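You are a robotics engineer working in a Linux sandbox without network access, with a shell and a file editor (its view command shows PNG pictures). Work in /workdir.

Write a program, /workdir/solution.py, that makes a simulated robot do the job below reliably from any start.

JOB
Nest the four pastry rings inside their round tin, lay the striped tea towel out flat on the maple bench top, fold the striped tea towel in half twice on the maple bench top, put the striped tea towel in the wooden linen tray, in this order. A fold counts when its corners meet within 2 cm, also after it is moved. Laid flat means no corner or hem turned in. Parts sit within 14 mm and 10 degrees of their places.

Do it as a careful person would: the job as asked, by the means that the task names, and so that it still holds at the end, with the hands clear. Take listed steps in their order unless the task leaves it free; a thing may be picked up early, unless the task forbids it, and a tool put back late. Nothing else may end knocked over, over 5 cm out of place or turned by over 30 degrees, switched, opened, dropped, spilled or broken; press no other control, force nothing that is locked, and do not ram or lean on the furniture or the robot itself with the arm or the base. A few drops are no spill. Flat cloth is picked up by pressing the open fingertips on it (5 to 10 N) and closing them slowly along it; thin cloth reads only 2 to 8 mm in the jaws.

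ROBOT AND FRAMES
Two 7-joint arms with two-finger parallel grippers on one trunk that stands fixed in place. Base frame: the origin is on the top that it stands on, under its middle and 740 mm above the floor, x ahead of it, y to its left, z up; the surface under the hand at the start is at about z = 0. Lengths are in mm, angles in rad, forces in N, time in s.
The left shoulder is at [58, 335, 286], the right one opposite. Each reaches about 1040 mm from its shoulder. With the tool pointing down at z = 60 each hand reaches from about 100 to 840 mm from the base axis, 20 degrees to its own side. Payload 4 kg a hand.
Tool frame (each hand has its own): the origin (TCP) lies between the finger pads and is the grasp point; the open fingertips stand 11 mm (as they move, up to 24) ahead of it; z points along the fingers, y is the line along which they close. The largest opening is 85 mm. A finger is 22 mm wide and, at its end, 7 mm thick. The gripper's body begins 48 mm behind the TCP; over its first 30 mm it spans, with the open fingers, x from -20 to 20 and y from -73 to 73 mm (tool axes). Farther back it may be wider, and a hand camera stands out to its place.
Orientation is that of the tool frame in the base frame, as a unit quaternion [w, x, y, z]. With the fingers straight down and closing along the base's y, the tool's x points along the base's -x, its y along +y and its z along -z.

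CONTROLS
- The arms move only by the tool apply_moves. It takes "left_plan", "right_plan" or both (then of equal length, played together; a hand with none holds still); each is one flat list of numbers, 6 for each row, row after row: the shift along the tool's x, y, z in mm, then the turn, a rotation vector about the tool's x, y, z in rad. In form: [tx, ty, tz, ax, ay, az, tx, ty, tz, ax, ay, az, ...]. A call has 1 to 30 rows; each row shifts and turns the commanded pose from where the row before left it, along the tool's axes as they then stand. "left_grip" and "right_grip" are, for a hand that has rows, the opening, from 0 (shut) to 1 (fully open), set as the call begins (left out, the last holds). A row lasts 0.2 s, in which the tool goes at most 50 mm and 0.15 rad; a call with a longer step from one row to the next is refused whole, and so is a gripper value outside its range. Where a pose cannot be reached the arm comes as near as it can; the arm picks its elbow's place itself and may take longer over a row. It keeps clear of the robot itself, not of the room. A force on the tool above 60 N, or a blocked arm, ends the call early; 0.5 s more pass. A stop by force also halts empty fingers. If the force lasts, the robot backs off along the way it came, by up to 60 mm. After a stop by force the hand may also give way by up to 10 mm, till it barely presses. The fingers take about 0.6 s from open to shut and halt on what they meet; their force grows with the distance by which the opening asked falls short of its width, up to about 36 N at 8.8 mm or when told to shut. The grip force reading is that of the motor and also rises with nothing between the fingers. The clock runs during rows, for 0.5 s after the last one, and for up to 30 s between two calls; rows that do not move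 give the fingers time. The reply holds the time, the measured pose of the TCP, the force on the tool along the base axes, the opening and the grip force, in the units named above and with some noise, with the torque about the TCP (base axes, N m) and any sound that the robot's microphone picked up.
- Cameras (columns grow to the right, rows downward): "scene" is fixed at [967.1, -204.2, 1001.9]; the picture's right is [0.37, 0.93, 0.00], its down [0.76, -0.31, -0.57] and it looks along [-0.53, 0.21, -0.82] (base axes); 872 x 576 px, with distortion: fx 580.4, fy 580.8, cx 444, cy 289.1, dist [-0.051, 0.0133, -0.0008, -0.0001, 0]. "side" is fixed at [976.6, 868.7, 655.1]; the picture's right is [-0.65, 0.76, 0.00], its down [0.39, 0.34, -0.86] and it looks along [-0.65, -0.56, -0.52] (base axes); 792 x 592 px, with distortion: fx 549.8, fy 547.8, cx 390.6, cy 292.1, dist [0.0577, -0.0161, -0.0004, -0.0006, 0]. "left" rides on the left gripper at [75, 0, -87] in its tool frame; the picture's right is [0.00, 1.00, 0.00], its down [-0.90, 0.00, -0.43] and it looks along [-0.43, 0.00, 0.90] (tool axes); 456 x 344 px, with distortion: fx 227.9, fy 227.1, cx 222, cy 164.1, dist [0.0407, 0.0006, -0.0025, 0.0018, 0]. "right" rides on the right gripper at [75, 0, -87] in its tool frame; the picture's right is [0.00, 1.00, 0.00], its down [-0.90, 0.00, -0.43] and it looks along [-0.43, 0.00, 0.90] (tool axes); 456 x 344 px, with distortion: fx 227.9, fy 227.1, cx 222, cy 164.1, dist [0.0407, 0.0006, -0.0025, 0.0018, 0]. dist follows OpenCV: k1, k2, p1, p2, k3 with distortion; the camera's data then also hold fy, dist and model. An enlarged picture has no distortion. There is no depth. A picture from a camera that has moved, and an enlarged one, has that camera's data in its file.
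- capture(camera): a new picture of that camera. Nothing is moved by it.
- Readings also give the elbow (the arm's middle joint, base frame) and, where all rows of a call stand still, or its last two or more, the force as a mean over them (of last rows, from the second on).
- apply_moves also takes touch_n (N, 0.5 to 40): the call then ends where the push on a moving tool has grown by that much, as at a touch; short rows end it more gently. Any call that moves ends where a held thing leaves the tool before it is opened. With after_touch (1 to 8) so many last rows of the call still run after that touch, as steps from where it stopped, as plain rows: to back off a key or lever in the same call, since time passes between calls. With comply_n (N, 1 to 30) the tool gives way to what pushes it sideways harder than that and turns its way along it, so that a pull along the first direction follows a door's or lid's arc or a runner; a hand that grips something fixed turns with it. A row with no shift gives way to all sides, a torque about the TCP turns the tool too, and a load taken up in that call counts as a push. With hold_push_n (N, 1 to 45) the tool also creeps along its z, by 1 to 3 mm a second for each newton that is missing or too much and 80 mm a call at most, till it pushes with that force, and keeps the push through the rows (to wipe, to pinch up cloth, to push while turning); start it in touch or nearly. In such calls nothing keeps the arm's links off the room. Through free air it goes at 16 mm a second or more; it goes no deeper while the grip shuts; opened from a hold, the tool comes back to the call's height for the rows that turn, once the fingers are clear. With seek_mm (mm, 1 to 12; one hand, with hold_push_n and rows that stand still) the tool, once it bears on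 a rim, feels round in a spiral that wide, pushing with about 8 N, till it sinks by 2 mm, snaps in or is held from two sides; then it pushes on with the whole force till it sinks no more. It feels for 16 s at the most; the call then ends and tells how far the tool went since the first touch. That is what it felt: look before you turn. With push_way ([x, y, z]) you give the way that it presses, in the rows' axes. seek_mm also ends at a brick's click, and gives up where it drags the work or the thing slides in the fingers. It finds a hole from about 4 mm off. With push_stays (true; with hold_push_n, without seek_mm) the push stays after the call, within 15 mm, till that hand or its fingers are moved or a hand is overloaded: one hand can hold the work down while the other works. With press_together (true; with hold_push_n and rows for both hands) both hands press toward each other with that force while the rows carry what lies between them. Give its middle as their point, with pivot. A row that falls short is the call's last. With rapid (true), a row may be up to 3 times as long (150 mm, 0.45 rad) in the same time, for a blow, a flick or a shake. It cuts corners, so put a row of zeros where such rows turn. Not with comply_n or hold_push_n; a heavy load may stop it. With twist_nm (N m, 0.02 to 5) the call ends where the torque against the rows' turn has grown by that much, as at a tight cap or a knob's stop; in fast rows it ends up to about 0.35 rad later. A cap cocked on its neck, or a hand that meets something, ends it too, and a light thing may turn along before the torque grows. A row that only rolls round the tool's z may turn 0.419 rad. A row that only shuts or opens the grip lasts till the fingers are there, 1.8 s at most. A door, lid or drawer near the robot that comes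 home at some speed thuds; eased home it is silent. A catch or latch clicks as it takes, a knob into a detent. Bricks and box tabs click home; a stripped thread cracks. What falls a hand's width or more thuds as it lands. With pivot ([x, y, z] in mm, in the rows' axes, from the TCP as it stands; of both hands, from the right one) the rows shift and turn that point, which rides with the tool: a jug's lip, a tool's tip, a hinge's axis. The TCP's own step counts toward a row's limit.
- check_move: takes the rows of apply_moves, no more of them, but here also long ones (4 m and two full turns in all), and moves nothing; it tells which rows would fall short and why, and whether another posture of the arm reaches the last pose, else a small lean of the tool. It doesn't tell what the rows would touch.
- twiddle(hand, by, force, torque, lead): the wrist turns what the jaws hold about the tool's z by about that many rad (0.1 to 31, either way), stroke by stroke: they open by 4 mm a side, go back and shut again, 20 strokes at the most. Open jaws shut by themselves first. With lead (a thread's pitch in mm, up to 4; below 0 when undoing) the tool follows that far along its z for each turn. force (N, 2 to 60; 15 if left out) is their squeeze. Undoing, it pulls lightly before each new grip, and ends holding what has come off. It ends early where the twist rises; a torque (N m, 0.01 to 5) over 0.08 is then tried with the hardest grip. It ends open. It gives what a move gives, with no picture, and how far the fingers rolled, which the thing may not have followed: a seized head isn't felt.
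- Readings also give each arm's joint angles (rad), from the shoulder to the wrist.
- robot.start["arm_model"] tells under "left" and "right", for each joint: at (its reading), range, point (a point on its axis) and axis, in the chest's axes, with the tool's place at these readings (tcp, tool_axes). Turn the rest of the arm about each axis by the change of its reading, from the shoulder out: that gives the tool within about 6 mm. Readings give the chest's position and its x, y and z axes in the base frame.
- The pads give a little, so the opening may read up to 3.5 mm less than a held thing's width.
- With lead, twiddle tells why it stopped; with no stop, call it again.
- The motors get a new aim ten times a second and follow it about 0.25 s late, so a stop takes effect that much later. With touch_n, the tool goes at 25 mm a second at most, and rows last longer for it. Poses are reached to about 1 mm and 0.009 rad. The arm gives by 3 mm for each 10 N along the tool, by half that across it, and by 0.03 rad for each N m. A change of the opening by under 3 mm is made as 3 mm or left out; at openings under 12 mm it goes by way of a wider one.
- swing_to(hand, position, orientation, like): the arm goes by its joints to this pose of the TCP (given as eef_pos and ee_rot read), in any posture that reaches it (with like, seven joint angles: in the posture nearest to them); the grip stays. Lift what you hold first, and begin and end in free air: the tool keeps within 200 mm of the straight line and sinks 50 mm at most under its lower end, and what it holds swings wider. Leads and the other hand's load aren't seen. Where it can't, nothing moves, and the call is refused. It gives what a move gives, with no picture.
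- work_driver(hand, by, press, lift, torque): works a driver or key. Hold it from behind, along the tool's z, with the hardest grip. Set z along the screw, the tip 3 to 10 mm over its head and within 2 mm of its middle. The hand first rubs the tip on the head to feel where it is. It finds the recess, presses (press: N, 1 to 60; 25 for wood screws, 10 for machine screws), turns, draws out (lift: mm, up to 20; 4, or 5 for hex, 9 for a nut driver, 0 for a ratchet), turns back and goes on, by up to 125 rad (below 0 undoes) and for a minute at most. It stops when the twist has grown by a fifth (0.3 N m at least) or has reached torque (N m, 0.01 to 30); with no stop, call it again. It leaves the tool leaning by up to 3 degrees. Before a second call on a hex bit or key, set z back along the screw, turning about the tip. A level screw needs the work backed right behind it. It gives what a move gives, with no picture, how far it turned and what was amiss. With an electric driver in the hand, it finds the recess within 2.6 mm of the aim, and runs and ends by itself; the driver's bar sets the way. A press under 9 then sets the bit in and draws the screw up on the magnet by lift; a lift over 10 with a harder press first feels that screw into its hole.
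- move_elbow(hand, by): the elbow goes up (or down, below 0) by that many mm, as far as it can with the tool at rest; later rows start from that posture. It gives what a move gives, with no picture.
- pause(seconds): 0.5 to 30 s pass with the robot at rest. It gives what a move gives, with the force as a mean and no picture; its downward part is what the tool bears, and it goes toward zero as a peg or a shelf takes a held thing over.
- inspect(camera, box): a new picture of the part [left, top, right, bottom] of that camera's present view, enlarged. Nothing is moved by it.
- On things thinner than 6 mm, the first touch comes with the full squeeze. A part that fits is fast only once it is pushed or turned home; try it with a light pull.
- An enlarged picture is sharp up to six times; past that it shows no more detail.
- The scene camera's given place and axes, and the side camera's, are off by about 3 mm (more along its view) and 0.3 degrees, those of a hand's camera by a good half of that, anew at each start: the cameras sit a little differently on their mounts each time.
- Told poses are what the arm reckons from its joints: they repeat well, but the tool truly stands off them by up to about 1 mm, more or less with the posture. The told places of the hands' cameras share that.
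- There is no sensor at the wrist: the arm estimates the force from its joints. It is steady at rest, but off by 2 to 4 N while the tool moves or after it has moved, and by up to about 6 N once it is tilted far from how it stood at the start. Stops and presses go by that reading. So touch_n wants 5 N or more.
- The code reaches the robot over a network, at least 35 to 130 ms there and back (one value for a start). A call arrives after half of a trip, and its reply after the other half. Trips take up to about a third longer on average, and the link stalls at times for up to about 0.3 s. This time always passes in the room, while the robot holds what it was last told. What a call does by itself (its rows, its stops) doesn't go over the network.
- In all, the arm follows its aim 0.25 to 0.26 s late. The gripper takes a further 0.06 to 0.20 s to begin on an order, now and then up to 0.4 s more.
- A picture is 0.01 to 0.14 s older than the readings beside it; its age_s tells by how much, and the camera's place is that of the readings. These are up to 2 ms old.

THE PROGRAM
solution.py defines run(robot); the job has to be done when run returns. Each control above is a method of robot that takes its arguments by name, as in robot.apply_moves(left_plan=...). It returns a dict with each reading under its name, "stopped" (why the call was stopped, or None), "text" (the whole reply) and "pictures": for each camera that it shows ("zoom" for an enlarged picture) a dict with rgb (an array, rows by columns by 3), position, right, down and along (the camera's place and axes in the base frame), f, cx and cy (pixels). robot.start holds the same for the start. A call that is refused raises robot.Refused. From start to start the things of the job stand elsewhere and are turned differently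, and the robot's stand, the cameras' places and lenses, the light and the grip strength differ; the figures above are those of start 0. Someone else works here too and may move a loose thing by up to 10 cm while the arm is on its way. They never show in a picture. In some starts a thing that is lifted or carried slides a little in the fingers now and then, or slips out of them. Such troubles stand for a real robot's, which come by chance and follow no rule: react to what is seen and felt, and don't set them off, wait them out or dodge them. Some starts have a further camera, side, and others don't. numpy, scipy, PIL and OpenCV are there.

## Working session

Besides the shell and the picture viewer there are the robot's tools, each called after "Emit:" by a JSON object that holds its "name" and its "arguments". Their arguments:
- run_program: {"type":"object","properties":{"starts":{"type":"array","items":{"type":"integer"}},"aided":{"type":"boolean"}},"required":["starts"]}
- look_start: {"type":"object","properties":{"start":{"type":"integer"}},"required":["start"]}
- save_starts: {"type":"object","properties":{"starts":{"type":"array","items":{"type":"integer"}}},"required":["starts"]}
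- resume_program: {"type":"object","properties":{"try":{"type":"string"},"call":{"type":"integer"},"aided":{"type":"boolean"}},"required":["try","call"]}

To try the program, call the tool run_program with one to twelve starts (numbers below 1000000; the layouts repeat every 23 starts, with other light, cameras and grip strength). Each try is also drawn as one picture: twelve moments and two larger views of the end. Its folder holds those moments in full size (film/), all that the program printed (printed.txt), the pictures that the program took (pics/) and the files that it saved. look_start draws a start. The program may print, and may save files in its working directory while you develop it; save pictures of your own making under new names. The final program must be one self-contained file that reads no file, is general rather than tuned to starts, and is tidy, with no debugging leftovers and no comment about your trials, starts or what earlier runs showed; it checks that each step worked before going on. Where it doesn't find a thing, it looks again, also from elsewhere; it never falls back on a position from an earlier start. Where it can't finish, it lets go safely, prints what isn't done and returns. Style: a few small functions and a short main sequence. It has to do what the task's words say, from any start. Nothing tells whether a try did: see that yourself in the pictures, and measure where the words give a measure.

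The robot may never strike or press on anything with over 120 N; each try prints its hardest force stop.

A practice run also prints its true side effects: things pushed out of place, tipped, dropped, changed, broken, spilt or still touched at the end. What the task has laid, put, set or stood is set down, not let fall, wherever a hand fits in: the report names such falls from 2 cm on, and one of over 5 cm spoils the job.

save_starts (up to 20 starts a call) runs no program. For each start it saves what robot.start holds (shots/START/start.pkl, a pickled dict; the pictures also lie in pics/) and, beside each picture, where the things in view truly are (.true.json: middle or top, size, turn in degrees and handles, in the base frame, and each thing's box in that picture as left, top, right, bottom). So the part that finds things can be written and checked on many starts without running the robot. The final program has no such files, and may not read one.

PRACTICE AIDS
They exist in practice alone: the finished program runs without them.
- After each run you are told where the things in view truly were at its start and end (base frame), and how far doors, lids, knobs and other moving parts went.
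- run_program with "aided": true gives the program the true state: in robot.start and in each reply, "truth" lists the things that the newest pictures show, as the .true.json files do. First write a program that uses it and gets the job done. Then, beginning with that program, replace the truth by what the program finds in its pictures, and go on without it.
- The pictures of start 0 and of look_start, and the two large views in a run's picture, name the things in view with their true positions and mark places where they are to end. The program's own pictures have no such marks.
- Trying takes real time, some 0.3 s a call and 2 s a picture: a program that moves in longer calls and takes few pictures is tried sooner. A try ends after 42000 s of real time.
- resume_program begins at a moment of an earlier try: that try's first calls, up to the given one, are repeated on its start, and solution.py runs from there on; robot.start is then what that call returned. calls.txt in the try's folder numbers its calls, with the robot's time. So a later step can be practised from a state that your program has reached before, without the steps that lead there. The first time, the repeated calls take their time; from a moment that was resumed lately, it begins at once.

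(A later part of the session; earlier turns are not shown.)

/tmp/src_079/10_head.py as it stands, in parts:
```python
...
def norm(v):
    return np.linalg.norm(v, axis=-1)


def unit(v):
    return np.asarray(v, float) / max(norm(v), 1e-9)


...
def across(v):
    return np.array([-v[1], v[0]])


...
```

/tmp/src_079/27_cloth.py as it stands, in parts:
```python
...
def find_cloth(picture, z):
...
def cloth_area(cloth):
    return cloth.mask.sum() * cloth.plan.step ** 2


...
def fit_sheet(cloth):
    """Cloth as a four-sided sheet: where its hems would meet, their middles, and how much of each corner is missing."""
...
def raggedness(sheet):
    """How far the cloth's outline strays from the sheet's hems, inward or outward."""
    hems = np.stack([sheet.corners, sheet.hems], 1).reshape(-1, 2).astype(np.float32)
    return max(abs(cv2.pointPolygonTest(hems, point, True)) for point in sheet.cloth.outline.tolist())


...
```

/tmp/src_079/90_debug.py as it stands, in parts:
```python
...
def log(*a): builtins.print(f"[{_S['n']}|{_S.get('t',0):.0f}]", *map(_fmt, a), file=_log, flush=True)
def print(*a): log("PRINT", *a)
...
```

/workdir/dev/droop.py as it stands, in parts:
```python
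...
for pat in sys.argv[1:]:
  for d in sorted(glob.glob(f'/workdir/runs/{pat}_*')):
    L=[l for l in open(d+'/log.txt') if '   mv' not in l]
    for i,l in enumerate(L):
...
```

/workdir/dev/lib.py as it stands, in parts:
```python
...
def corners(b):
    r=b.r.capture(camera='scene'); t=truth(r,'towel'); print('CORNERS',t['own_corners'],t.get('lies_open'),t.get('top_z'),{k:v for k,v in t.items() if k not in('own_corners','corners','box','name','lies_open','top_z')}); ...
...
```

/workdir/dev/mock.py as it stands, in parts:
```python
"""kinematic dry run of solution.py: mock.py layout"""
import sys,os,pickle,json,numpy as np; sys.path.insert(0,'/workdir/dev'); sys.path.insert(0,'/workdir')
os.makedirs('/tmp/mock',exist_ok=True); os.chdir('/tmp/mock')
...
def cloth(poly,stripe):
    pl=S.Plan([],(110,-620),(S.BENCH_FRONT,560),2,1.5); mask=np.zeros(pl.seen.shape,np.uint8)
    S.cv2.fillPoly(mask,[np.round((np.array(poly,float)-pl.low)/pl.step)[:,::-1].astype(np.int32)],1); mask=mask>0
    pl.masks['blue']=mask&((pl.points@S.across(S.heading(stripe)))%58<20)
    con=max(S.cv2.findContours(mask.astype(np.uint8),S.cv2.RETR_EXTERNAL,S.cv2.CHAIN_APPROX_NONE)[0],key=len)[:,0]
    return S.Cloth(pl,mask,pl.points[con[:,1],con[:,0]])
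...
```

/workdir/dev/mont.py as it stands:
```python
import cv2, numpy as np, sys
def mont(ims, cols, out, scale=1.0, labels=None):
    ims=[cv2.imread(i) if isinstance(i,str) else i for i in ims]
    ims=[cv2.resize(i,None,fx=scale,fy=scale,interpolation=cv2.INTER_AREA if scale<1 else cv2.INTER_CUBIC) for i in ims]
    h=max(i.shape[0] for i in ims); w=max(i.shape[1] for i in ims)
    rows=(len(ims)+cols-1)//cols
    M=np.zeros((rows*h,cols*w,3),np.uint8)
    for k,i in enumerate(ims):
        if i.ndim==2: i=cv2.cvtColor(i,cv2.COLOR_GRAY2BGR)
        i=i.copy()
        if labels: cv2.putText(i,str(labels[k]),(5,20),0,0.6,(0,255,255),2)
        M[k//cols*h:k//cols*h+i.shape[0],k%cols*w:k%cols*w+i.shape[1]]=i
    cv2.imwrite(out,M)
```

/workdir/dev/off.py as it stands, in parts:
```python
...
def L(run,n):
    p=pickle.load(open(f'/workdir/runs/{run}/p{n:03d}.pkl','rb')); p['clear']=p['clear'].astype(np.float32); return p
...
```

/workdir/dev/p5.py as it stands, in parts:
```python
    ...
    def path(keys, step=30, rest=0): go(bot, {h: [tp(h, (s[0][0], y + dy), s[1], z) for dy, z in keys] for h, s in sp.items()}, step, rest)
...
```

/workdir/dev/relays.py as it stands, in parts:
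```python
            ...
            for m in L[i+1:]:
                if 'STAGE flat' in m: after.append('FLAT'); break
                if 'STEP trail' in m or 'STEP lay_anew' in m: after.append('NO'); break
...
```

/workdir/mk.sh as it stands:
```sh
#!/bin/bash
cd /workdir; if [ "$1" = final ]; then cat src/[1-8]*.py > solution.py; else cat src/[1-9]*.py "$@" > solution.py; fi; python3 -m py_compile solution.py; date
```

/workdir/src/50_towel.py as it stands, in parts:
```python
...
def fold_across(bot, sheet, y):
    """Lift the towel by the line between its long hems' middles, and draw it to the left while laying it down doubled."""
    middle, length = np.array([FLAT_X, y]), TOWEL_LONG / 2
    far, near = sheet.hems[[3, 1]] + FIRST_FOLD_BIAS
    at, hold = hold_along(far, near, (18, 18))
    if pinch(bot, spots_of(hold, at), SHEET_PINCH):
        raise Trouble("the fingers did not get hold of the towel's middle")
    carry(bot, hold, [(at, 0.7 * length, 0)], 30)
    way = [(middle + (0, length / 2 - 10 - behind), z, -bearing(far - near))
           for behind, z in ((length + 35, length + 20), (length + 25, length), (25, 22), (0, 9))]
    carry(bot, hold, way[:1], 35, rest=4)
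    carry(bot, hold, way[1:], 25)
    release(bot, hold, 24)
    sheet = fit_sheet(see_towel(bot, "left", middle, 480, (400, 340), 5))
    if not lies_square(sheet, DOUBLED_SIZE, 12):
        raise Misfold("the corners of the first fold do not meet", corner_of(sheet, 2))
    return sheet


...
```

```bash
cd /workdir; cat src/20_vision.py src/25_finders.py src/40_rings.py
```

```text
# ---------------------------------------------------------------- pictures

def project(picture, points):
    rays = np.asarray(points, float) - picture["position"]
    depth = np.maximum(rays @ picture["along"], 1.0)
    x, y = rays @ picture["right"] / depth, rays @ picture["down"] / depth
    if "dist" in picture:
        k1, k2, p1, p2, k3 = picture["dist"]
        r = np.minimum(x * x + y * y, 2.0)
        gain = 1 + r * (k1 + r * (k2 + r * k3))
        x, y = x * gain + 2 * p1 * x * y + p2 * (r + 2 * x * x), y * gain + p1 * (r + 2 * y * y) + 2 * p2 * x * y
    return np.stack([picture["cx"] + picture["f"] * x, picture["cy"] + picture.get("fy", picture["f"]) * y], -1)


def sample(image, pixels, beyond=0.0):
    return ndimage.map_coordinates(image.astype(np.float32, copy=False), [pixels[..., 1], pixels[..., 0]],
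                                   output=float, order=1, cval=beyond)


def disc(radius):
    size = 2 * int(round(radius)) + 1
    return cv2.getStructuringElement(cv2.MORPH_ELLIPSE, (size, size))


def morph(mask, operation, radius):
    return cv2.morphologyEx(mask.astype(np.uint8), operation, disc(radius)) > 0


def largest(mask):
    labels, count = ndimage.label(mask)
    return labels == 1 + np.argmax(np.bincount(labels.ravel())[1:]) if count else mask


def edge_distance(mask):
    """Signed distance in pixels from a mask's edge; below 0 inside it."""
    out, inside = (cv2.distanceTransform(m.astype(np.uint8), cv2.DIST_L2, 5) for m in (~mask, mask))
    return np.where(mask, 0.5 - inside, out - 0.5).clip(-1e3, 1e3)


def tints(rgb, wood):
    """Brightness, red against green and green against blue, as logarithms relative to the bench's wood."""
    logs = np.log(cv2.GaussianBlur(rgb.astype(np.float32), (0, 0), 0.8) / wood + 0.04)
    return logs.mean(-1), logs[..., 0] - logs[..., 1], logs[..., 1] - logs[..., 2]


def colours(rgb, wood):
    _, red, yellow = tints(rgb, wood)
    masks = {"red": red > 0.35,
             "yellow": (yellow > 0.45) & (np.abs(red) < 0.25),
             "green": (red < -0.22) & (yellow > -0.06),
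             "blue": yellow < -0.5}
    painted = np.any(list(masks.values()), 0)
    masks["grey"] = (red + yellow < -0.28) & ~painted
    masks["thing"] = masks["grey"] | painted
    return masks


class Plan:
    """What pictures show of a level plane, seen from straight above: rows run along x, columns along y."""

    def __init__(self, pictures, low, high, z=0.0, step=2.0):
        self.low, self.step = np.array(low, float), step
        self.points = np.stack(np.meshgrid(*(np.arange(a, b, step) for a, b in zip(low, high)), indexing="ij"), -1)
        self.rgb = np.ones(self.points.shape[:2] + (3,), np.float32)
        self.seen = np.zeros(self.points.shape[:2], bool)
        for picture in pictures:
            pixels = project(picture, at_height(self.points, z)).astype(np.float32)
            fresh = (sample(picture["clear"], pixels) > 0.99) & ~self.seen
            rgb = cv2.remap(picture["rgb"], pixels, None, cv2.INTER_LINEAR) / picture["wood"]
            self.rgb[fresh] = rgb[fresh]
            self.seen |= fresh
        self.masks = colours(self.rgb, 1.0)

    def read(self, image, points, beyond=0.0):
        return sample(image, (np.asarray(points)[..., :2] - self.low)[..., ::-1] / self.step, beyond)

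    def peak(self, score):
        return self.points[np.unravel_index(np.argmax(score), score.shape)]

    def morph(self, mask, operation, radius):
        return morph(mask, operation, radius / self.step)


def fit_rect(plan, feature, size, near, far):
    """The rectangle along whose outline the feature falls most from `near` inside to `far` outside."""
    def bands(at, angle):
        return [rect_outline(Rect(at, angle, np.add(size, 2 * grow)), 80) for grow in (-near, far)]

    reach = int(norm(size) / 2 / plan.step) + 10
    found = []
    for angle in np.radians(np.arange(-90, 90, 2)):
        kernel = np.zeros((2 * reach + 1,) * 2, np.float32)
        for band, sign in zip(bands(np.zeros(2), angle), (1, -1)):
            np.add.at(kernel, tuple(np.round(band / plan.step + reach).astype(int).T), sign / len(band))
        score = cv2.filter2D(feature, -1, kernel, borderType=cv2.BORDER_CONSTANT)
        found.append((score.max(), angle, plan.peak(score)))
    score, angle, at = max(found, key=lambda f: f[0])
    return Rect(at, angle, size), score


def find_wooden(plan, tint, size, contrast):
    """A wooden rectangle on the bench, told from it by a tint that is higher by about `contrast`."""
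    wood = plan.seen & ~plan.morph(plan.masks["thing"], cv2.MORPH_DILATE, 4) & (plan.points[..., 0] < BENCH_FRONT)
    feature = np.where(wood, np.clip(tint / contrast, -0.5, 1.5) - 0.5, 0).astype(np.float32)
    rect, score = fit_rect(plan, feature, size, 4, 5)
    return rect if score > 0.3 else None


def find_board(pictures):
    plan = Plan(pictures, (120, 100), (620, 800), BOARD_HEIGHT)
    _, red, yellow = tints(plan.rgb, 1.0)
    return find_wooden(plan, red + yellow, BOARD_SIZE, 0.12)


def find_tray(pictures):
    plan = Plan(pictures, (40, -620), (620, 160), TRAY_HEIGHT)
    return find_wooden(plan, tints(plan.rgb, 1.0)[1], TRAY_SIZE, 0.1)


def find_tin(plan):
    """The middle of the one round patch of the tin's size that has grey in it, wood around it and is no lone ring."""
    def share(mask, inner, outer):
        span = np.arange(-outer, outer + 1, plan.step)
        radius = np.hypot(*np.meshgrid(span, span))
        kernel = ((radius >= inner) & (radius <= outer)).astype(np.float32)
        return cv2.filter2D(mask.astype(np.float32), -1, kernel / kernel.sum(), borderType=cv2.BORDER_CONSTANT)

    thing, grey = plan.masks["thing"], plan.masks["grey"]
    thing = thing | (ndimage.binary_fill_holes(thing) & (tints(plan.rgb, 1.0)[0] < -0.7))
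    score = (share(thing, 0, 34) + np.minimum(share(grey, 0, 36), 0.2) - share(grey, 42, 50)
             - 0.3 * share(thing, 38, 46))
    score -= np.maximum(share(plan.masks["blue"], 0, 36) - 10 * share(plan.masks["red"], 0, 30), 0)
    return plan.peak(score) if score.max() > 0.72 else None


def towel_mask(plan, tin=None):
    """The largest patch of white and blue on the bench."""
    cloth = (plan.masks["grey"] | plan.masks["blue"]) & plan.seen
    if tin is not None:
        cloth &= norm(plan.points - tin[:2]) > TIN_DIAMETER / 2 + 10
    labels, count = ndimage.label(plan.morph(cloth, cv2.MORPH_OPEN, 4))
    if not count:
        return np.zeros_like(cloth)
    blue, white = (ndimage.sum(plan.masks[c], labels, range(1, count + 1)) for c in ("blue", "grey"))
    body = labels == 1 + np.argmax(np.minimum(3 * blue, white))
    return ndimage.binary_fill_holes(cloth & plan.morph(body, cv2.MORPH_DILATE, 6))


def find_ring(plan, colour, towel):
    """The rough middle of a ring; the towel's stripes don't count as the blue one."""
    mask = plan.masks[colour] & plan.seen & (plan.points[..., 0] < BENCH_FRONT + 20)
    if colour == "blue":
        white = plan.morph(plan.masks["grey"] & towel, cv2.MORPH_OPEN, 4)
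        mask &= ~plan.morph(white, cv2.MORPH_DILATE, 14)
    radius = RINGS[colour] / 2
    amount = cv2.filter2D(mask.astype(np.float32), -1, disc((radius + 8) / plan.step).astype(np.float32))
    if amount.max() * plan.step ** 2 < 5 * radius:
        return None
    near = plan.points[mask & (norm(plan.points - plan.peak(amount)) < radius + 14)]
    return np.array(cv2.minEnclosingCircle(near.astype(np.float32))[0])


def hull_mask(shape, pixels):
    mask = np.zeros(shape, np.uint8)
    if len(pixels) > 2:
        cv2.fillConvexPoly(mask, cv2.convexHull(np.round(np.clip(pixels, -3e3, 3e3) * 16).astype(np.int32)), 1, shift=4)
    return mask > 0


def ring_outline(picture, ring, diameter):
    """The points of a ring that bound its silhouette in a picture."""
    camera = picture["position"]
    axis = ring.axis if ring.axis @ (camera - ring.at) > 0 else -ring.axis
    ends = [ring.at + side * axis * RING_HEIGHT / 2 for side in (1, -1)]
    near, far = (circle(end, axis, diameter / 2 - 0.3) for end in ends)
    facing = np.sum((near - ends[0]) * (camera - near), -1) > 0
    sides = [np.linspace(near[i], far[i], 8) for i in np.flatnonzero(facing != np.roll(facing, 1))]
    return np.concatenate([near[~facing], far[facing]] + sides)


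def tin_outline(picture, tin, diameter):
    return circle(tin.at, tin.axis, diameter / 2 - 1.0, 90)


def outline_field(picture, mask, outline, margin):
    """The outline's points that are in view, and each pixel's distance in mm from the edge of the mask near them."""
    scale = norm(outline.mean(0) - picture["position"]) / picture["f"]
    near = edge_distance(hull_mask(mask.shape, project(picture, outline))) * scale < margin
    body = hull_mask(mask.shape, np.argwhere(morph(mask & near, cv2.MORPH_OPEN, 1))[:, ::-1])
    return picture, outline[sample(picture["clear"], project(picture, outline)) > 0.99], edge_distance(body) * scale


def fit_round(views, found, outline_of, diameter):
    """Shift and lean a round thing until its outline lies on those of the masks; also gives the share that does."""
    for margin, softness in ((16, 5.0), (10, 2.0), (4, 0.7), (3, 0.7)):
        start, sides = found, turn_onto(UP, found.axis)[:, :2] / 20
        fields = [outline_field(picture, mask, outline_of(picture, start, diameter), margin) for picture, mask in views]

        def misses(change):
            turn = turned(sides @ change[3:])
            gaps = [sample(field, project(picture, start.at + change[:3] + (points - start.at) @ turn.T), 20.0)
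                    for picture, points, field in fields]
            return np.concatenate(gaps + [change * softness * [0.05, 0.05, 0.1, 0.1, 0.1]])

        fit = least_squares(misses, np.zeros(5), loss="cauchy", f_scale=softness, max_nfev=20)
        found = Round(start.at + fit.x[:3], turned(sides @ fit.x[3:]) @ start.axis)
    agreement = np.sum(np.exp(-fit.fun[:-5] ** 2 / 2)) / max(len(fit.fun) - 5, 25)
    return Round(found.at, found.axis if found.axis[2] >= 0 else -found.axis), agreement


def ring_view(picture, colour, at):
    """A picture with the towel counted as hiding things, and the mask of a ring near this place."""
    masks, light = colours(picture["rgb"], picture["wood"]), tints(picture["rgb"], picture["wood"])[0]
    millimetre = picture["f"] / norm(at - picture["position"])
    white = morph(masks["grey"] & (light > -0.45), cv2.MORPH_OPEN, 3 * millimetre)
    towel = morph(morph(white, cv2.MORPH_CLOSE, 14 * millimetre), cv2.MORPH_DILATE, 3 * millimetre)
    mask = masks[colour] | (masks["grey"] & (light < -0.6) & (colour == "blue"))
    return dict(picture, clear=picture["clear"] * ~towel), mask & ~towel


def ring_top(ring):
    return ring.at + ring.axis * RING_HEIGHT / 2


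def rim_shine(picture, mask, at):
    """For each pixel, how much it stands out as a thin bright line within a ring's mask, from 0 to 1."""
    millimetre = picture["f"] / norm(at - picture["position"])
    light = tints(picture["rgb"], picture["wood"])[0]
    light = np.where(mask, light, -4).astype(np.float32)
    ridge = cv2.morphologyEx(light, cv2.MORPH_TOPHAT, disc(1.5 * millimetre))
    return picture, cv2.GaussianBlur(ridge.clip(0, 0.4) / 0.4, (0, 0), 0.9 * millimetre)


def shine_on(shines, points):
    return np.concatenate([sample(shine, project(picture, points)) for picture, shine in shines], -1)


def fit_rim(views, ring, diameter):
    """Shift and lean a standing ring until its top edge lies on the bright line in the pictures."""
    shines, sides = [rim_shine(*view, ring.at) for view in views], turn_onto(UP, ring.axis)[:, :2] / 20

    def changed(change):
        axis = turned(sides @ change[3:]) @ ring.axis
        return Round(ring_top(ring) + change[:3] - axis * RING_HEIGHT / 2, axis)

    def dullness(change):
        trial = changed(change)
        return -np.sqrt(shine_on(shines, circle(ring_top(trial), trial.axis, diameter / 2 - RIM_INSET, 90)) + 0.1).mean()

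    return changed(minimize(dullness, np.zeros(5), method="Powell", options={"xtol": 0.01, "ftol": 1e-5}).x)


def fit_ring(pictures, colour, guesses):
    views = [ring_view(picture, colour, guesses[0].at) for picture in pictures]
    fits = [fit_round(views, guess, ring_outline, RINGS[colour]) for guess in guesses]
    ring, agreement = max(fits, key=lambda fit: fit[1])
    if agreement < 0.6:
        return None
    return fit_rim(views, ring, RINGS[colour]) if tilt(ring.axis) < 0.8 else ring


def ring_in_tin(pictures, tin, colour):
    """A ring as it stands upright on the tin's floor, if it does."""
    top = tin.at + (TIN_FLOOR - TIN_HEIGHT + RING_HEIGHT) * UP
    shines = [rim_shine(picture, colours(picture["rgb"], picture["wood"])[colour], top) for picture in pictures]
    span = np.arange(-1, 1.01, 0.025) * (TIN_DIAMETER - RINGS[colour]) / 2
    tops = top + at_height(np.array(list(product(span, span))), 0)
    shine = shine_on(shines, tops[:, None] + circle(0 * UP, UP, RINGS[colour] / 2 - RIM_INSET))
    best = np.argmax(np.sqrt(shine + 0.1).mean(-1))
    return Round(tops[best] - RING_HEIGHT / 2 * UP, UP) if np.mean(shine[best] > 0.12) > 0.8 else None


def slid_down(picture, colour, ring):
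    """How far a held ring hangs below where it should be, by the near edge of its lower end."""
    foot, radius = ring.at - ring.axis * RING_HEIGHT / 2, RINGS[colour] / 2 - 0.9
    edge = circle(foot, ring.axis, radius)
    edge = edge[(edge - foot) @ unit(at_height(picture["position"] - foot, 0)) > 0.7 * radius]
    field, drops = edge_distance(colours(picture["rgb"], picture["wood"])[colour]), np.arange(-3, 14, 0.5)
    misses = np.abs(np.median(sample(field, project(picture, edge - drops[:, None, None] * UP), 99), -1))
    return drops[np.argmin(misses)] if misses.min() < 2 else 0.0


def fit_tin(pictures, guess):
    """The empty tin, level or not."""
    views = [(picture, colours(picture["rgb"], picture["wood"])["thing"]) for picture in pictures]
    tin, agreement = fit_round(views, guess, tin_outline, TIN_DIAMETER)
    return tin if agreement > 0.6 else None


def fit_level_tin(picture, near):
    """A level tin by the step in colour at its outer edge, which shows also where it mirrors the rings."""
    layers = tints(picture["rgb"], picture["wood"])
    for reach in (12, 1.5):
        span = np.linspace(-reach, reach, 25)
        middles = near + at_height(np.array(list(product(span, span))), 0)
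        inside, outside = (project(picture, middles[:, None] + circle(0 * UP, UP, TIN_DIAMETER / 2 + grow))
                           for grow in (-1.7, 0.3))
        step = sum(np.abs(sample(layer, inside) - sample(layer, outside)) for layer in layers)
        wood = np.abs(sample(layers[1], outside)) + np.abs(sample(layers[2], outside)) < 0.3
        score = (np.minimum(step, 0.4) / 0.4 * wood).mean(-1)
        near = middles[np.argmax(score)]
    return Round(near, UP) if score.max() > 0.5 else None


def ring_guesses(xy):
    """A ring standing or lying at about this place."""
    axes = [UP] + [at_height(heading(a), 0) for a in np.arange(4) * np.pi / 4]
    return [Round(at_height(xy, 20), axis) for axis in axes]


# ---------------------------------------------------------------- the rings

RingScene = namedtuple("RingScene", "tin rings towel board")

RING_ZONE = Rect(np.array([400.0, 410.0]), 0, (400, 600))
RING_VIEWS = [((420, 480), -np.pi), ((400, 280), -np.pi), ((380, 420), -np.pi / 2)]
RING_GRIP_DEPTH = 12
LEVEL = 0.14  # a round thing that seems to lean less than this stands level


def ring_pictures(bot):
    """Pictures of the rings' side of the bench, each from somewhere else."""
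    outline = at_height(rect_outline(RING_ZONE), 20)
    bot.park(["left"])
    yield bot.look("scene", outline)
    for middle, yaw in RING_VIEWS:
        bot.move("left", view_pose(at_height(middle, 20), 450, yaw))
        yield bot.look("left", outline)


def survey_rings(bot, wanted):
    """Rough places of the tin and the rings, from further views while one that is wanted is missing."""
    tin, board, rings, towel = None, None, {}, np.zeros((0, 2))
    for picture in ring_pictures(bot):
        plan = Plan([picture], *rect_corners(RING_ZONE)[[2, 0]], 20, 1.5)
        tin = find_tin(plan) if tin is None else tin
        board = board or find_board([picture])
        cloth = towel_mask(plan, tin)
        towel = np.concatenate([towel, plan.points[::3, ::3][cloth[::3, ::3]]])
        seen = {colour: find_ring(plan, colour, cloth) for colour in RINGS}
        rings = {**{colour: at for colour, at in seen.items() if at is not None}, **rings}
        if tin is not None and board and wanted in rings:
            return RingScene(tin, rings, towel, board)
    raise Trouble(f"the tin, the board or the {wanted} ring is nowhere to be seen")


def aligned(scene, tin):
    """The survey, shifted so that its tin lies where a close look has found it."""
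    shift = tin.at[:2] - scene.tin
    if norm(shift) > 35:
        raise Trouble("the tin is not where it was")
    return RingScene(scene.tin + shift, {colour: at + shift for colour, at in scene.rings.items()},
                     scene.towel + shift, scene.board._replace(at=scene.board.at + shift))


def obstacles(scene, without):
    """Points on all that a hand must keep clear of."""
    points = [at_height(scene.towel, z) for z in (5, 20)]
    things = {"tin": (scene.tin, TIN_DIAMETER, (24,)), **{c: (at, RINGS[c], (24, 38)) for c, at in scene.rings.items()}}
    for name, (at, diameter, heights) in things.items():
        if name != without:
            points += [circle(at_height(at, z), UP, diameter / 2, 36) for z in heights]
    return np.concatenate(points)


def top_grasp(top, axis, diameter, yaw, depth=RING_GRIP_DEPTH):
    """The pose that takes a round thing across its upper end."""
    return Pose(top + axis * (tip_length(diameter) - depth), turn_onto(UP, axis) @ downward(yaw))


def best_yaw(top, axis, diameter, avoid):
    """The yaw that leaves the open fingers most room."""
    middle, opening = easy_yaw("left", top), min(diameter + 18, MAX_OPENING)
    return max(middle + np.linspace(-np.pi / 2, np.pi / 2, 25), key=lambda yaw: min(
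        clearance(top_grasp(top, axis, diameter, yaw), opening, avoid), 25) - abs(yaw - middle))


def two_views(bot, at, yaw, opening, finder):
    """Close pictures of a thing, from straight above and from where the hand stands over it, and its rough place."""
    axes, pictures = downward(yaw), []
    for back, z, radius in ((55, TRAVEL_HEIGHT + 40, 75), (0, TRAVEL_HEIGHT, 55)):
        bot.move("left", Pose(at_height(at, z) - back * axes[:, 0], axes), grip=opening, rest=1)
        pictures.append(bot.look("left", ball(at_height(at, 22), radius)))
        at = finder(Plan(pictures, at - 70, at + 70, 22, 1.0))
        if at is None:
            raise Trouble("a thing is not where it was")
    return pictures, at


def measure_tin(bot, scene):
    """The tin, and how many rings, from the smallest on, stand in it."""
    pictures, at = two_views(bot, scene.tin, easy_yaw("left", scene.tin), MAX_OPENING, find_tin)
    heights = (BOARD_HEIGHT + TIN_HEIGHT, TIN_HEIGHT)
    if outside_by(scene.board, scene.tin) > TIN_DIAMETER / 4:
        heights = heights[::-1]
    for tin in filter(None, (fit_level_tin(pictures[0], at_height(at, z)) for z in heights)):
        nested = len(list(takewhile(lambda colour: ring_in_tin(pictures, tin, colour), RINGS)))
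        if nested:
            return tin, nested
    tin = fit_tin(pictures, Round(at_height(at, 22), UP))
    if tin is None:
        raise Trouble("the tin's rim is not clearly seen")
    if tilt(tin.axis) < LEVEL:
        tin = Round(at_height(tin.at, min(heights, key=lambda z: abs(z - tin.at[2]))), UP)
    return tin, 0


def measure_ring(bot, scene, colour):
    """A ring, and the scene with the towel as it is seen from straight above that ring."""
    at = scene.rings[colour]
    yaw = best_yaw(at_height(at, 34), UP, RINGS[colour], obstacles(scene, colour))
    pictures, at = two_views(bot, at, yaw, RINGS[colour] + 18, lambda plan: find_ring(plan, colour, towel_mask(plan)))
    ring = fit_ring(pictures, colour, ring_guesses(at))
    if ring is None:
        raise Trouble(f"the {colour} ring is not clearly seen")
    if tilt(ring.axis) < LEVEL:
        ring = Round(ring_top(ring) - UP * RING_HEIGHT / 2, UP)
    plan = Plan(pictures[:1], at - 80, at + 80, 22, 3.0)
    cloth = towel_mask(plan, scene.tin) & (norm(plan.points - ring.at[:2]) > RINGS[colour] / 2 + 2)
    return ring, scene._replace(towel=plan.points[cloth])


def take(bot, grasp, diameter, lift):
    """Close the left hand on a round thing and lift it; the last stretch in is felt."""
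    inward = grasp.axes[:, 2]
    bot.move("left", Pose(at_height(grasp.at - 45 * inward, TRAVEL_HEIGHT), grasp.axes), shifted(grasp, -45 * inward),
             shifted(grasp, -20 * inward), grip=min(diameter + 18, MAX_OPENING))
    if bot.feel("left", grasp.at - bot.pose("left").at, 5) and norm(bot.pose("left").at - grasp.at) > 4:
        raise Trouble("the fingers met something on the way in")
    bot.grip({"left": diameter - 7})
    bot.move("left", shifted(bot.pose("left"), lift * UP), step=25)
    if not diameter - 5.5 < bot.opening("left") < diameter + 1.5:
        raise Trouble("the fingers did not get hold")


def set_down(bot, drop, diameter):
    """Lower what the left hand holds by about this much, until it stands, and draw the hand away."""
    goal = bot.pose("left").at[2] - drop
    touched = drop > 5 and bot.feel("left", (3 - drop) * UP, 4)
    if touched and bot.pose("left").at[2] > goal + 7:
        bot.move("left", shifted(bot.pose("left"), 12 * UP))
        return False
    if not touched:
        bot.feel("left", (goal - 4 - bot.pose("left").at[2]) * UP, 1.2)
    bot.grip({"left": diameter + 10})
    pose = bot.pose("left")
    bot.move("left", shifted(pose, -25 * pose.axes[:, 2]), shifted(pose, -25 * pose.axes[:, 2] + 40 * UP), step=30)
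    return True


def level_tin(bot, scene, tin):
    """Set a tin that hangs off the board's edge a little further onto the board."""
    avoid = obstacles(scene, "tin")
    yaw = best_yaw(tin.at, tin.axis, TIN_DIAMETER, np.concatenate([avoid, board_points(scene.board)]))
    grasp = top_grasp(tin.at, tin.axis, TIN_DIAMETER, yaw, 8)
    spots = np.concatenate([circle(at_height(tin.at, BOARD_HEIGHT + TIN_HEIGHT), UP, r, 24) for r in (24, 30, 36)])
    spot = max(spots, key=lambda spot: min(
        -outside_by(scene.board, spot), 4 * (norm(avoid[:, :2] - spot[:2]).min() - TIN_DIAMETER / 2),
        4 * clearance(top_grasp(spot, UP, TIN_DIAMETER, yaw, 8), MAX_OPENING, avoid)))
    take(bot, grasp, TIN_DIAMETER, 16)
    bot.move("left", shifted(top_grasp(spot, UP, TIN_DIAMETER, yaw, 8), 10 * UP), step=20)
    if not set_down(bot, 10, TIN_DIAMETER):
        raise Trouble("the tin met something on its way down")


def board_points(board):
    grid = np.array(list(product(*(np.linspace(-side / 2, side / 2, side // 8) for side in board.size))))
    return at_height(board.at + grid @ rect_axes(board), BOARD_HEIGHT)


def slanted_grasp(middle, diameter, yaw, pitch):
    axes = downward(yaw, pitch)
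    return Pose(middle - axes[:, 2] * (tip_length(diameter) - 3), axes)


def first_reachable(bot, poses, purpose):
    for pose in poses[:25]:
        rows = as_rows([bot.pose("left")] + between("left", bot.pose("left"), pose, 6))
        if "short" not in bot.robot.check_move(left_plan=rows)["text"]:
            return pose
    raise Trouble("there is no room to " + purpose)


def free_spots(scene, colour, near):
    """Where the middle of a ring would be on level spots with room around them, the nearest first."""
    radius, others = RINGS[colour] / 2, obstacles(scene, colour)[:, :2]
    spots = sorted((near[:2] + offset for offset in product(range(-160, 161, 20), repeat=2)),
                   key=lambda spot: norm(spot - near[:2]))
    return [at_height(spot, RING_HEIGHT / 2 + BOARD_HEIGHT * (outside_by(scene.board, spot) < 0)) for spot in spots
            if abs(outside_by(scene.board, spot)) > radius + 15 and norm(others - spot).min() > radius + 25
            and 310 < spot[0] < 520 and spot[1] < scene.board.at[1] + 130]


def stand_up(bot, scene, colour, ring):
    """Take a ring that lies on its side across its middle, turn it a quarter turn and stand it on a free spot."""
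    diameter, pitch, others = RINGS[colour], 0.6, obstacles(scene, colour)
    avoid = np.concatenate([others, board_points(scene.board)])
    grasps = [slanted_grasp(ring.at, diameter, bearing(side * ring.axis), -pitch) for side in (1, -1)]
    grasp = first_reachable(bot, sorted(grasps, key=lambda pose: -clearance(pose, diameter + 18, avoid)),
                            f"take the {colour} ring")
    places = [slanted_grasp(spot, diameter, easy_yaw("left", spot) + turn, np.pi / 2 - pitch)
              for spot in free_spots(scene, colour, ring.at)[:30:2] for turn in (0, -0.7, 0.7, -1.4, 1.4)]
    place = first_reachable(bot, [pose for pose in places if clearance(pose, diameter + 10, avoid) > 3
                                  and clearance(pose, diameter + 10, others) > 15], f"stand the {colour} ring up")
    take(bot, grasp, diameter, 44)
    bot.move("left", shifted(place, 42 * UP), shifted(place, 10 * UP), step=30)
    if not set_down(bot, 10, diameter):
        raise Trouble(f"the {colour} ring met something on its way down")


def tin_from_above(bot, tin, colour):
    """With the left camera over the tin: the tin, and what this ring has to go around, as they are now."""
    picture, place = bot.look("left", ball(tin.at, 50)), list(RINGS).index(colour)
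    tin = fit_level_tin(picture, tin.at)
    inner = ring_in_tin([picture], tin, list(RINGS)[place - 1]) if tin and place else tin
    if inner is None:
        raise Trouble("the tin is not where it was")
    return tin, inner


def lower_into_tin(bot, colour, in_hand, tin):
    """Lower the held ring around the smaller ones, draw them with it to the tin's middle and set it down."""
    axes, gap, overlap = downward(easy_yaw("left", tin.at)), 8, 10
    hover = tin.at + (TIN_FLOOR - TIN_HEIGHT + 1.5 * RING_HEIGHT + gap) * UP
    beside = hover - 66 * axes[:, 0]
    bot.move("left", Pose(beside - axes @ in_hand, axes), rest=1)
    tin, inner = tin_from_above(bot, tin, colour)
    held = Round(bot.pose("left").at + axes @ in_hand, UP)
    slid = slid_down(bot.look("left", ball(held.at, RINGS[colour] / 2 + 22)), colour, held)
    above = Pose(at_height(inner.at, hover[2] + slid) - axes @ in_hand, axes)
    bot.move("left", Pose(beside + slid * UP - axes @ in_hand, axes), above, step=30, rest=1)
    bot.move("left", above)
    if not bot.feel("left", -(gap + overlap) * UP, 3):
        bot.move("left", shifted(above, at_height(tin.at - inner.at, -gap - overlap)), step=3)
        if set_down(bot, RING_HEIGHT - overlap, RINGS[colour]):
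            return True
    bot.move("left", Pose(at_height(bot.pose("left").at, above.at[2]), axes), step=15)
    return False


def nest_ring(bot, scene, colour, ring, tin):
    """Carry a standing ring to the tin, low, and put it in; if it does not go in, take it to a free spot."""
    yaw = best_yaw(ring_top(ring), ring.axis, RINGS[colour], obstacles(scene, colour))
    grasp = top_grasp(ring_top(ring), ring.axis, RINGS[colour], yaw)
    in_hand, carry = (ring.at - grasp.at) @ grasp.axes, BOARD_HEIGHT + 1.5 * RING_HEIGHT + 10
    take(bot, grasp, RINGS[colour], carry - ring.at[2])
    try:
        if not any(lower_into_tin(bot, colour, in_hand, tin) for _ in range(2)):
            raise Trouble(f"the {colour} ring does not go down into the tin")
    except Trouble:
        for spot in free_spots(scene, colour, ring.at)[:bot.holds("left")]:
            bot.move("left", Pose(at_height(spot, carry + in_hand[2]), downward(easy_yaw("left", spot))))
        raise


def next_ring_step(bot, count):
    """Level the tin, stand the next ring up or nest it, whichever is due; gives how many rings should be nested."""
    colour = list(RINGS)[min(count, len(RINGS) - 1)]
    scene = survey_rings(bot, colour)
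    tin, nested = measure_tin(bot, scene)
    if nested == len(RINGS):
        return None
    if nested != count:
        return nested
    scene = aligned(scene, tin)
    if tilt(tin.axis) > LEVEL:
        level_tin(bot, scene, tin)
        return count
    ring, scene = measure_ring(bot, scene, colour)
    if tilt(ring.axis) > 0.8:
        stand_up(bot, scene, colour, ring)
        return count
    nest_ring(bot, scene, colour, ring, tin)
    return count + 1


def let_go_of_ring(bot):
    """Set down whatever the left hand holds, and raise it."""
    if bot.holds("left"):
        with suppress(Trouble):
            bot.feel("left", -bot.pose("left").at[2] * UP, 3)
    bot.grip({"left": bot.opening("left") + 12})
    bot.shift({"left": max(TRAVEL_HEIGHT - bot.pose("left").at[2], 0) * UP})


def nest_rings(bot):
    count = 0
    for _ in range(16):
        try:
            count = next_ring_step(bot, count)
        except Trouble as trouble:
            print("Trying again:", trouble)
            let_go_of_ring(bot)
        if count is None:
            return
    raise Trouble("the rings would not all go into the tin")
```

```bash
cd /workdir; cat dev/off.py | head -20; cat > dev/flatq.py <<'EOF'
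import sys,glob,re; sys.path.insert(0,'/workdir/dev')
from off import *
for pat in sys.argv[1:]:
  for d in sorted(glob.glob(f'/workdir/runs/{pat}_*')):
    Ls=[l for l in open(d+'/log.txt') if '   mv' not in l]
    for i,l in enumerate(Ls):
        if 'STAGE flat' in l:
            n=int(l[1:l.index('|')]); s=fit_sheet(find_cloth(L(d.split('/')[-1],n),2)); o=s.cloth.outline
            dev=[]
            for k in (1,3):
                a,b=s.corners[k],s.corners[k-3]; al,asd=((o-a)@np.array([unit(b-a),across(unit(b-a))]).T).T
                m=(al>40)&(al<norm(b-a)-40)&(abs(asd)<40); dev.append(asd[m].max())
            nxt=[m for m in Ls[i:i+12] if 'SEEN' in m]
            print(d[-12:],n,re.findall(r'open \S+ top \S+',Ls[i-1]),f'area {cloth_area(s.cloth)/470/330:.3f} mid {norm(s.hems[1]-s.hems[3]):.0f} rag {raggedness(s):.1f} in near {dev[0]:.1f} far {dev[1]:.1f}', re.findall(r'pairs \S+',nxt[0]) if nxt else '', 'REJ' if any('first fold' in m for m in Ls[i:i+12]) else '')
EOF
./mk.sh final; python3 dev/flatq.py 074 067 065
```

```text
import glob,pickle,sys
exec(''.join(open(f).read() for f in sorted(glob.glob('/workdir/src/[1-8]*.py'))))
from mont import mont
def prep(p,wood=None):
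    if wood is None:
        g=np.array([(x,y,0) for x in range(270,560,10) for y in range(-400,600,10)],float)
        u=project(p,g).astype(int); u=u[(u[:,0]>=0)&(u[:,0]<456)&(u[:,1]>=0)&(u[:,1]<190)]
        wood=np.median(p['rgb'][u[:,1],u[:,0]],0).astype(np.float32)
    p['wood']=wood; p['clear']=np.ones(p['rgb'].shape[:2],np.float32)
    if 'dist' in p and p['rgb'].shape[1]==456: p['clear'][192:]=0
    return p
def L(run,n):
    p=pickle.load(open(f'/workdir/runs/{run}/p{n:03d}.pkl','rb')); p['clear']=p['clear'].astype(np.float32); return p
def bgr(p): return p['rgb'][...,::-1].copy()
def dots(im,p,pts,c=(0,255,255),r=1):
    for u in project(p,pts).reshape(-1,2): cv2.circle(im,tuple(np.round(u).astype(int)),r,c,-1)
    return im
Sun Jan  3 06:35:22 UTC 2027
074_start152 227 ['open 1.0 top 13'] area 1.023 mid 334 rag 5.3 in near 3.1 far 2.9 ['pairs 10,8'] 
074_start153 260 ['open 1.0 top 9'] area 1.027 mid 335 rag 6.9 in near 3.8 far 1.2 ['pairs 7,11'] 
074_start154 238 ['open 0.96 top 17'] area 0.982 mid 319 rag 7.2 in near 17.4 far 0.5 ['pairs 8,46'] REJ
074_start154 501 ['open 0.99 top 10'] area 1.017 mid 334 rag 7.0 in near 1.8 far 3.4 ['pairs 15,11'] 
074_start156 235 ['open 1.0 top 7'] area 1.017 mid 333 rag 6.1 in near 2.1 far 1.1 ['pairs 4,9'] 
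074_start157 214 ['open 1.0 top 9'] area 1.027 mid 334 rag 3.4 in near 2.1 far 0.6 ['pairs 7,9'] 
074_start158 210 ['open 0.99 top 13'] area 1.017 mid 332 rag 4.6 in near 4.7 far 0.4 ['pairs 3,12'] 
074_start159 221 ['open 0.99 top 13'] area 1.014 mid 335 rag 6.4 in near 1.2 far -0.5 ['pairs 5,9'] 
074_start160 279 ['open 0.99 top 8'] area 1.026 mid 335 rag 3.0 in near 2.5 far 2.0 ['pairs 9,14'] 
074_start161 307 ['open 1.0 top 8'] area 1.021 mid 334 rag 3.4 in near 1.4 far 1.8 ['pairs 6,15'] 
074_start162 417 ['open 0.97 top 21'] area 0.996 mid 319 rag 8.0 in near 15.7 far 1.9 ['pairs 30,4'] REJ
074_start163 267 ['open 1.0 top 9'] area 1.029 mid 334 rag 6.6 in near 1.6 far 1.9 ['pairs 9,8'] 
067_start140 249 ['open 0.99 top 11'] area 1.020 mid 334 rag 8.1 in near 1.6 far 2.7 ['pairs 8,6'] 
067_start141 234 ['open 0.96 top 17'] area 0.981 mid 309 rag 8.9 in near 31.8 far 0.6 ['pairs 7,13'] 
067_start142 216 ['open 0.98 top 10'] area 1.006 mid 331 rag 4.5 in near 2.9 far 0.5 ['pairs 8,8'] 
067_start143 199 ['open 1.0 top 10'] area 1.013 mid 333 rag 4.2 in near 1.5 far 0.0 ['pairs 6,10'] 
067_start144 430 ['open 1.0 top 9'] area 1.028 mid 334 rag 4.0 in near 2.3 far 0.7 ['pairs 10,9'] 
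067_start145 293 ['open 1.0 top 14'] area 1.024 mid 333 rag 3.0 in near 2.5 far 0.5 ['pairs 15,7'] 
067_start147 206 ['open 0.99 top 13'] area 1.018 mid 333 rag 5.0 in near 5.9 far -0.7 ['pairs 7,8'] 
067_start149 219 ['open 1.0 top 9'] area 1.010 mid 331 rag 3.4 in near 2.5 far -0.0 ['pairs 5,12'] 
067_start151 200 ['open 0.98 top 10'] area 1.005 mid 332 rag 3.2 in near 3.0 far 0.4 ['pairs 6,11'] 
067_start151 395 ['open 0.98 top 9'] area 1.020 mid 333 rag 6.0 in near 4.6 far 0.0 ['pairs 7,11'] 
065_start133 209 ['open 0.98 top 15'] area 1.010 mid 332 rag 4.1 in near 4.4 far -0.3 ['pairs 4,5'] 
065_start134 198 ['open 1.0 top 15'] area 1.012 mid 333 rag 6.0 in near 3.1 far 0.5 ['pairs 10,13'] 
065_start136 321 ['open 1.0 top 9'] area 1.027 mid 335 rag 6.8 in near 1.4 far 0.8 ['pairs 5,8'] 
065_start137 339 ['open 0.98 top 14'] area 1.021 mid 333 rag 8.1 in near 4.2 far -0.1 ['pairs 7,8'] 
065_start138 359 ['open 0.98 top 14'] area 1.014 mid 333 rag 5.9 in near 4.9 far 0.7 ['pairs 7,12'] 
065_start139 218 ['open 1.0 top 9'] area 1.020 mid 334 rag 7.1 in near 1.2 far 0.9 ['pairs 4,9'] 
```

```bash
cd /workdir; grep -v "   mv" runs/067_start141/log.txt | grep -A14 "STEP lay_inward" | cut -c1-130 | head -30; grep -v "   mv" runs/074_start154/log.txt | grep -A8 "STEP lay_inward" | cut -c1-130 | head -10; grep -v "   mv" runs/074_start162/log.txt | grep  "SEEN\|STEP" | cut -c1-110 | sed -n '/^\[3[4-9]/,/^\[42/p'
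```

```text
[208|273] STEP lay_inward
[208|273] STEP stretch
[210|277] span 336.46
[224|298] SEEN open 0.88 top 27 area 0.89 miss [1,4,10,3] len [314,453,325,473] pairs 471,440 all 562 T [[587,235,6],[559,-235,5],
[224|298] STEP draw_into_place
[224|298] STEP slide_cloth
[234|312] SEEN open 0.96 top 17 area 0.98 miss [1,5,9,3] len [339,465,335,474] pairs 472,461 all 573 T [[575,245,6],[561,-227,5],[
[234|312] STAGE flat
[234|312] < stripe_inset 33.99
[234|312] STEP fold_across
[244|327] PINCH l2.4/21 r2.4/23 
[247|331] STATE hang open 0.08 top 268 pairs 20,21 all 335 [[555,-53,30],[549,-71,35],[221,-73,34],[234,-57,36]]
[249|335] STATE laid open 0.49 top 23 pairs 7,12 all 340 [[560,-8,1],[554,-9,4],[220,-10,4],[228,-1,1]]
[253|342] SEEN open 0.5 top 17 area 0.51 miss [1,4,3,6] len [330,241,337,234] pairs 7,13 all 340 T [[560,-8,1],[554,-9,4],[220,-11
[253|342] STEP fold_along
--
[373|539] STEP lay_inward
[373|539] STEP stretch
[375|543] span 229.16
[389|564] SEEN open 0.66 top 20 area 0.65 miss [1,10,2,1] len [310,303,301,330] pairs 345,320 all 470 T [[274,-146,1],[586,-135,-1
[399|581] PINCH l2.4/22 
[400|582] STEP trailL
[405|597] SEEN open 0.2 top 305 area 0.09 miss [1,22,8,1] len [30,118,63,136] pairs 305,224 all 406 T [[400,231,263],[347,83,2],[4
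[415|610] PINCH r2.4/29 
[415|610] STEP stretch
[417|616] span 481.81
[417|616] STEP take_long_hem
[420|622] SEEN open 0.47 top 67 area 0.42 miss [7,2,2,3] len [221,246,237,437] pairs 402,406 all 482 T [[529,236,25],[322,-108,1],
[426|629] SEEN open 0.51 top 61 area 0.37 miss [1,1,2,1] len [209,245,229,360] pairs 434,399 all 501 T [[553,253,1],[321,-114,1],[
[436|642] PINCH l2.8/19 
[213|286] STEP lay_inward
[213|286] STEP stretch
[215|291] span 371.57
[229|312] SEEN open 0.93 top 17 area 0.91 miss [1,8,1,7] len [315,467,299,473] pairs 467,461 all 574 T [[585,413,1],[585,-54,1],[2
[229|312] STEP draw_into_place
[229|312] STEP slide_cloth
[238|328] SEEN open 0.96 top 17 area 0.98 miss [0,3,1,8] len [334,466,326,465] pairs 459,463 all 579 T [[565,387,1],[551,-72,1],[2
[238|328] STAGE flat
[238|328] < stripe_inset 63.73
--
[341|542] STEP lay_inward
[341|542] STEP stretch
[357|570] SEEN open 0.93 top 29 area 0.94 miss [0,6,10,4] len [306,466,307,470] pairs 446,462 all 569 T [[279,
[357|570] STEP draw_into_place
[357|570] STEP slide_cloth
[366|586] SEEN open 0.96 top 29 area 0.98 miss [6,5,10,6] len [338,471,314,470] pairs 452,463 all 574 T [[241,
[366|586] STEP lay_anew
[387|619] STEP lay_outward
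[387|619] STEP stretch
[396|638] SEEN open 0.73 top 28 area 0.70 miss [0,6,11,0] len [249,466,225,465] pairs 456,451 all 528 T [[336,
[396|638] STEP draw_into_place
[396|638] STEP slide_cloth
[406|656] SEEN open 0.96 top 18 area 0.99 miss [11,5,1,4] len [338,470,327,472] pairs 463,462 all 575 T [[239,
[406|656] STEP smooth_corner0
[417|673] SEEN open 0.97 top 21 area 1.00 miss [5,6,1,4] len [340,473,328,475] pairs 461,470 all 575 T [[245,3
[417|673] STEP fold_across
[435|705] SEEN open 0.49 top 28 area 0.51 miss [0,21,4,4] len [332,233,336,236] pairs 30,4 all 334 T [[227,-5,
[435|705] STEP take_up_again
[448|732] STEP spread_towel
[449|733] STEP trailL
[453|743] SEEN ? AttributeError("'NoneType' object has no attribute 'outline'")
[458|756] SEEN open 0.26 top 181 area 0.12 miss [3,4872,542,111] len [4904,4331,485,123] pairs 48,149 all 267 
[468|770] STEP stretch
[473|781] STEP trailR
[477|791] SEEN ? AttributeError("'NoneType' object has no attribute 'outline'")
[482|804] SEEN open 0.21 top 184 area 0.06 miss [0,1,2,1] len [74,84,107,80] pairs 6,110 all 214 T [[418,165,1
[492|817] STEP stretch
[497|830] STEP trailL
[501|841] SEEN ? AttributeError("'NoneType' object has no attribute 'outline'")
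[506|855] SEEN open 0.23 top 185 area 0.09 miss [5,0,4,33] len [200,47,191,131] pairs 15,99 all 237 T [[387,37
[518|876] STEP stretch
[523|887] STEP trailR
[527|896] SEEN ? AttributeError("'NoneType' object has no attribute 'outline'")
[532|908] SEEN open 0.26 top 181 area 0.09 miss [6,6,1,4] len [75,122,182,99] pairs 28,95 all 234 T [[380,175,
[542|922] STEP stretch
[547|932] STEP trailL
[551|942] SEEN ? AttributeError("'NoneType' object has no attribute 'outline'")
[556|956] SEEN open 0.24 top 185 area 0.10 miss [1256,3,3,5] len [1266,137,106,1373] pairs 32,94 all 254 T [[3
[566|969] STEP stretch
[571|980] STEP trailR
[575|990] SEEN ? AttributeError("'NoneType' object has no attribute 'outline'")
[580|1003] SEEN open 0.26 top 188 area 0.10 miss [11,0,2,4] len [90,96,171,140] pairs 83,129 all 228 T [[314,1
[590|1016] STEP stretch
[595|1028] STEP trailL
[599|1038] SEEN ? AttributeError("'NoneType' object has no attribute 'outline'")
[604|1052] SEEN open 0.28 top 183 area 0.14 miss [0,1,0,1] len [197,44,244,119] pairs 42,110 all 259 T [[383,4
[614|1066] STEP stretch
[619|1076] STEP trailR
[623|1086] SEEN ? AttributeError("'NoneType' object has no attribute 'outline'")
[628|1099] SEEN open 0.27 top 180 area 0.12 miss [34,15,1,22] len [28,190,224,221] pairs 52,149 all 267 T [[41
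[640|1124] STEP stretch
[642|1128] STEP set_cloth_down
[647|1139] STEP set_cloth_down
[650|1142] STEP slide_tray
```

```bash
cd /workdir; python3 dev/tm.py out 2 640 067_start141:224,234 074_start154:229 074_start162:366
```

```text
(no output)
```

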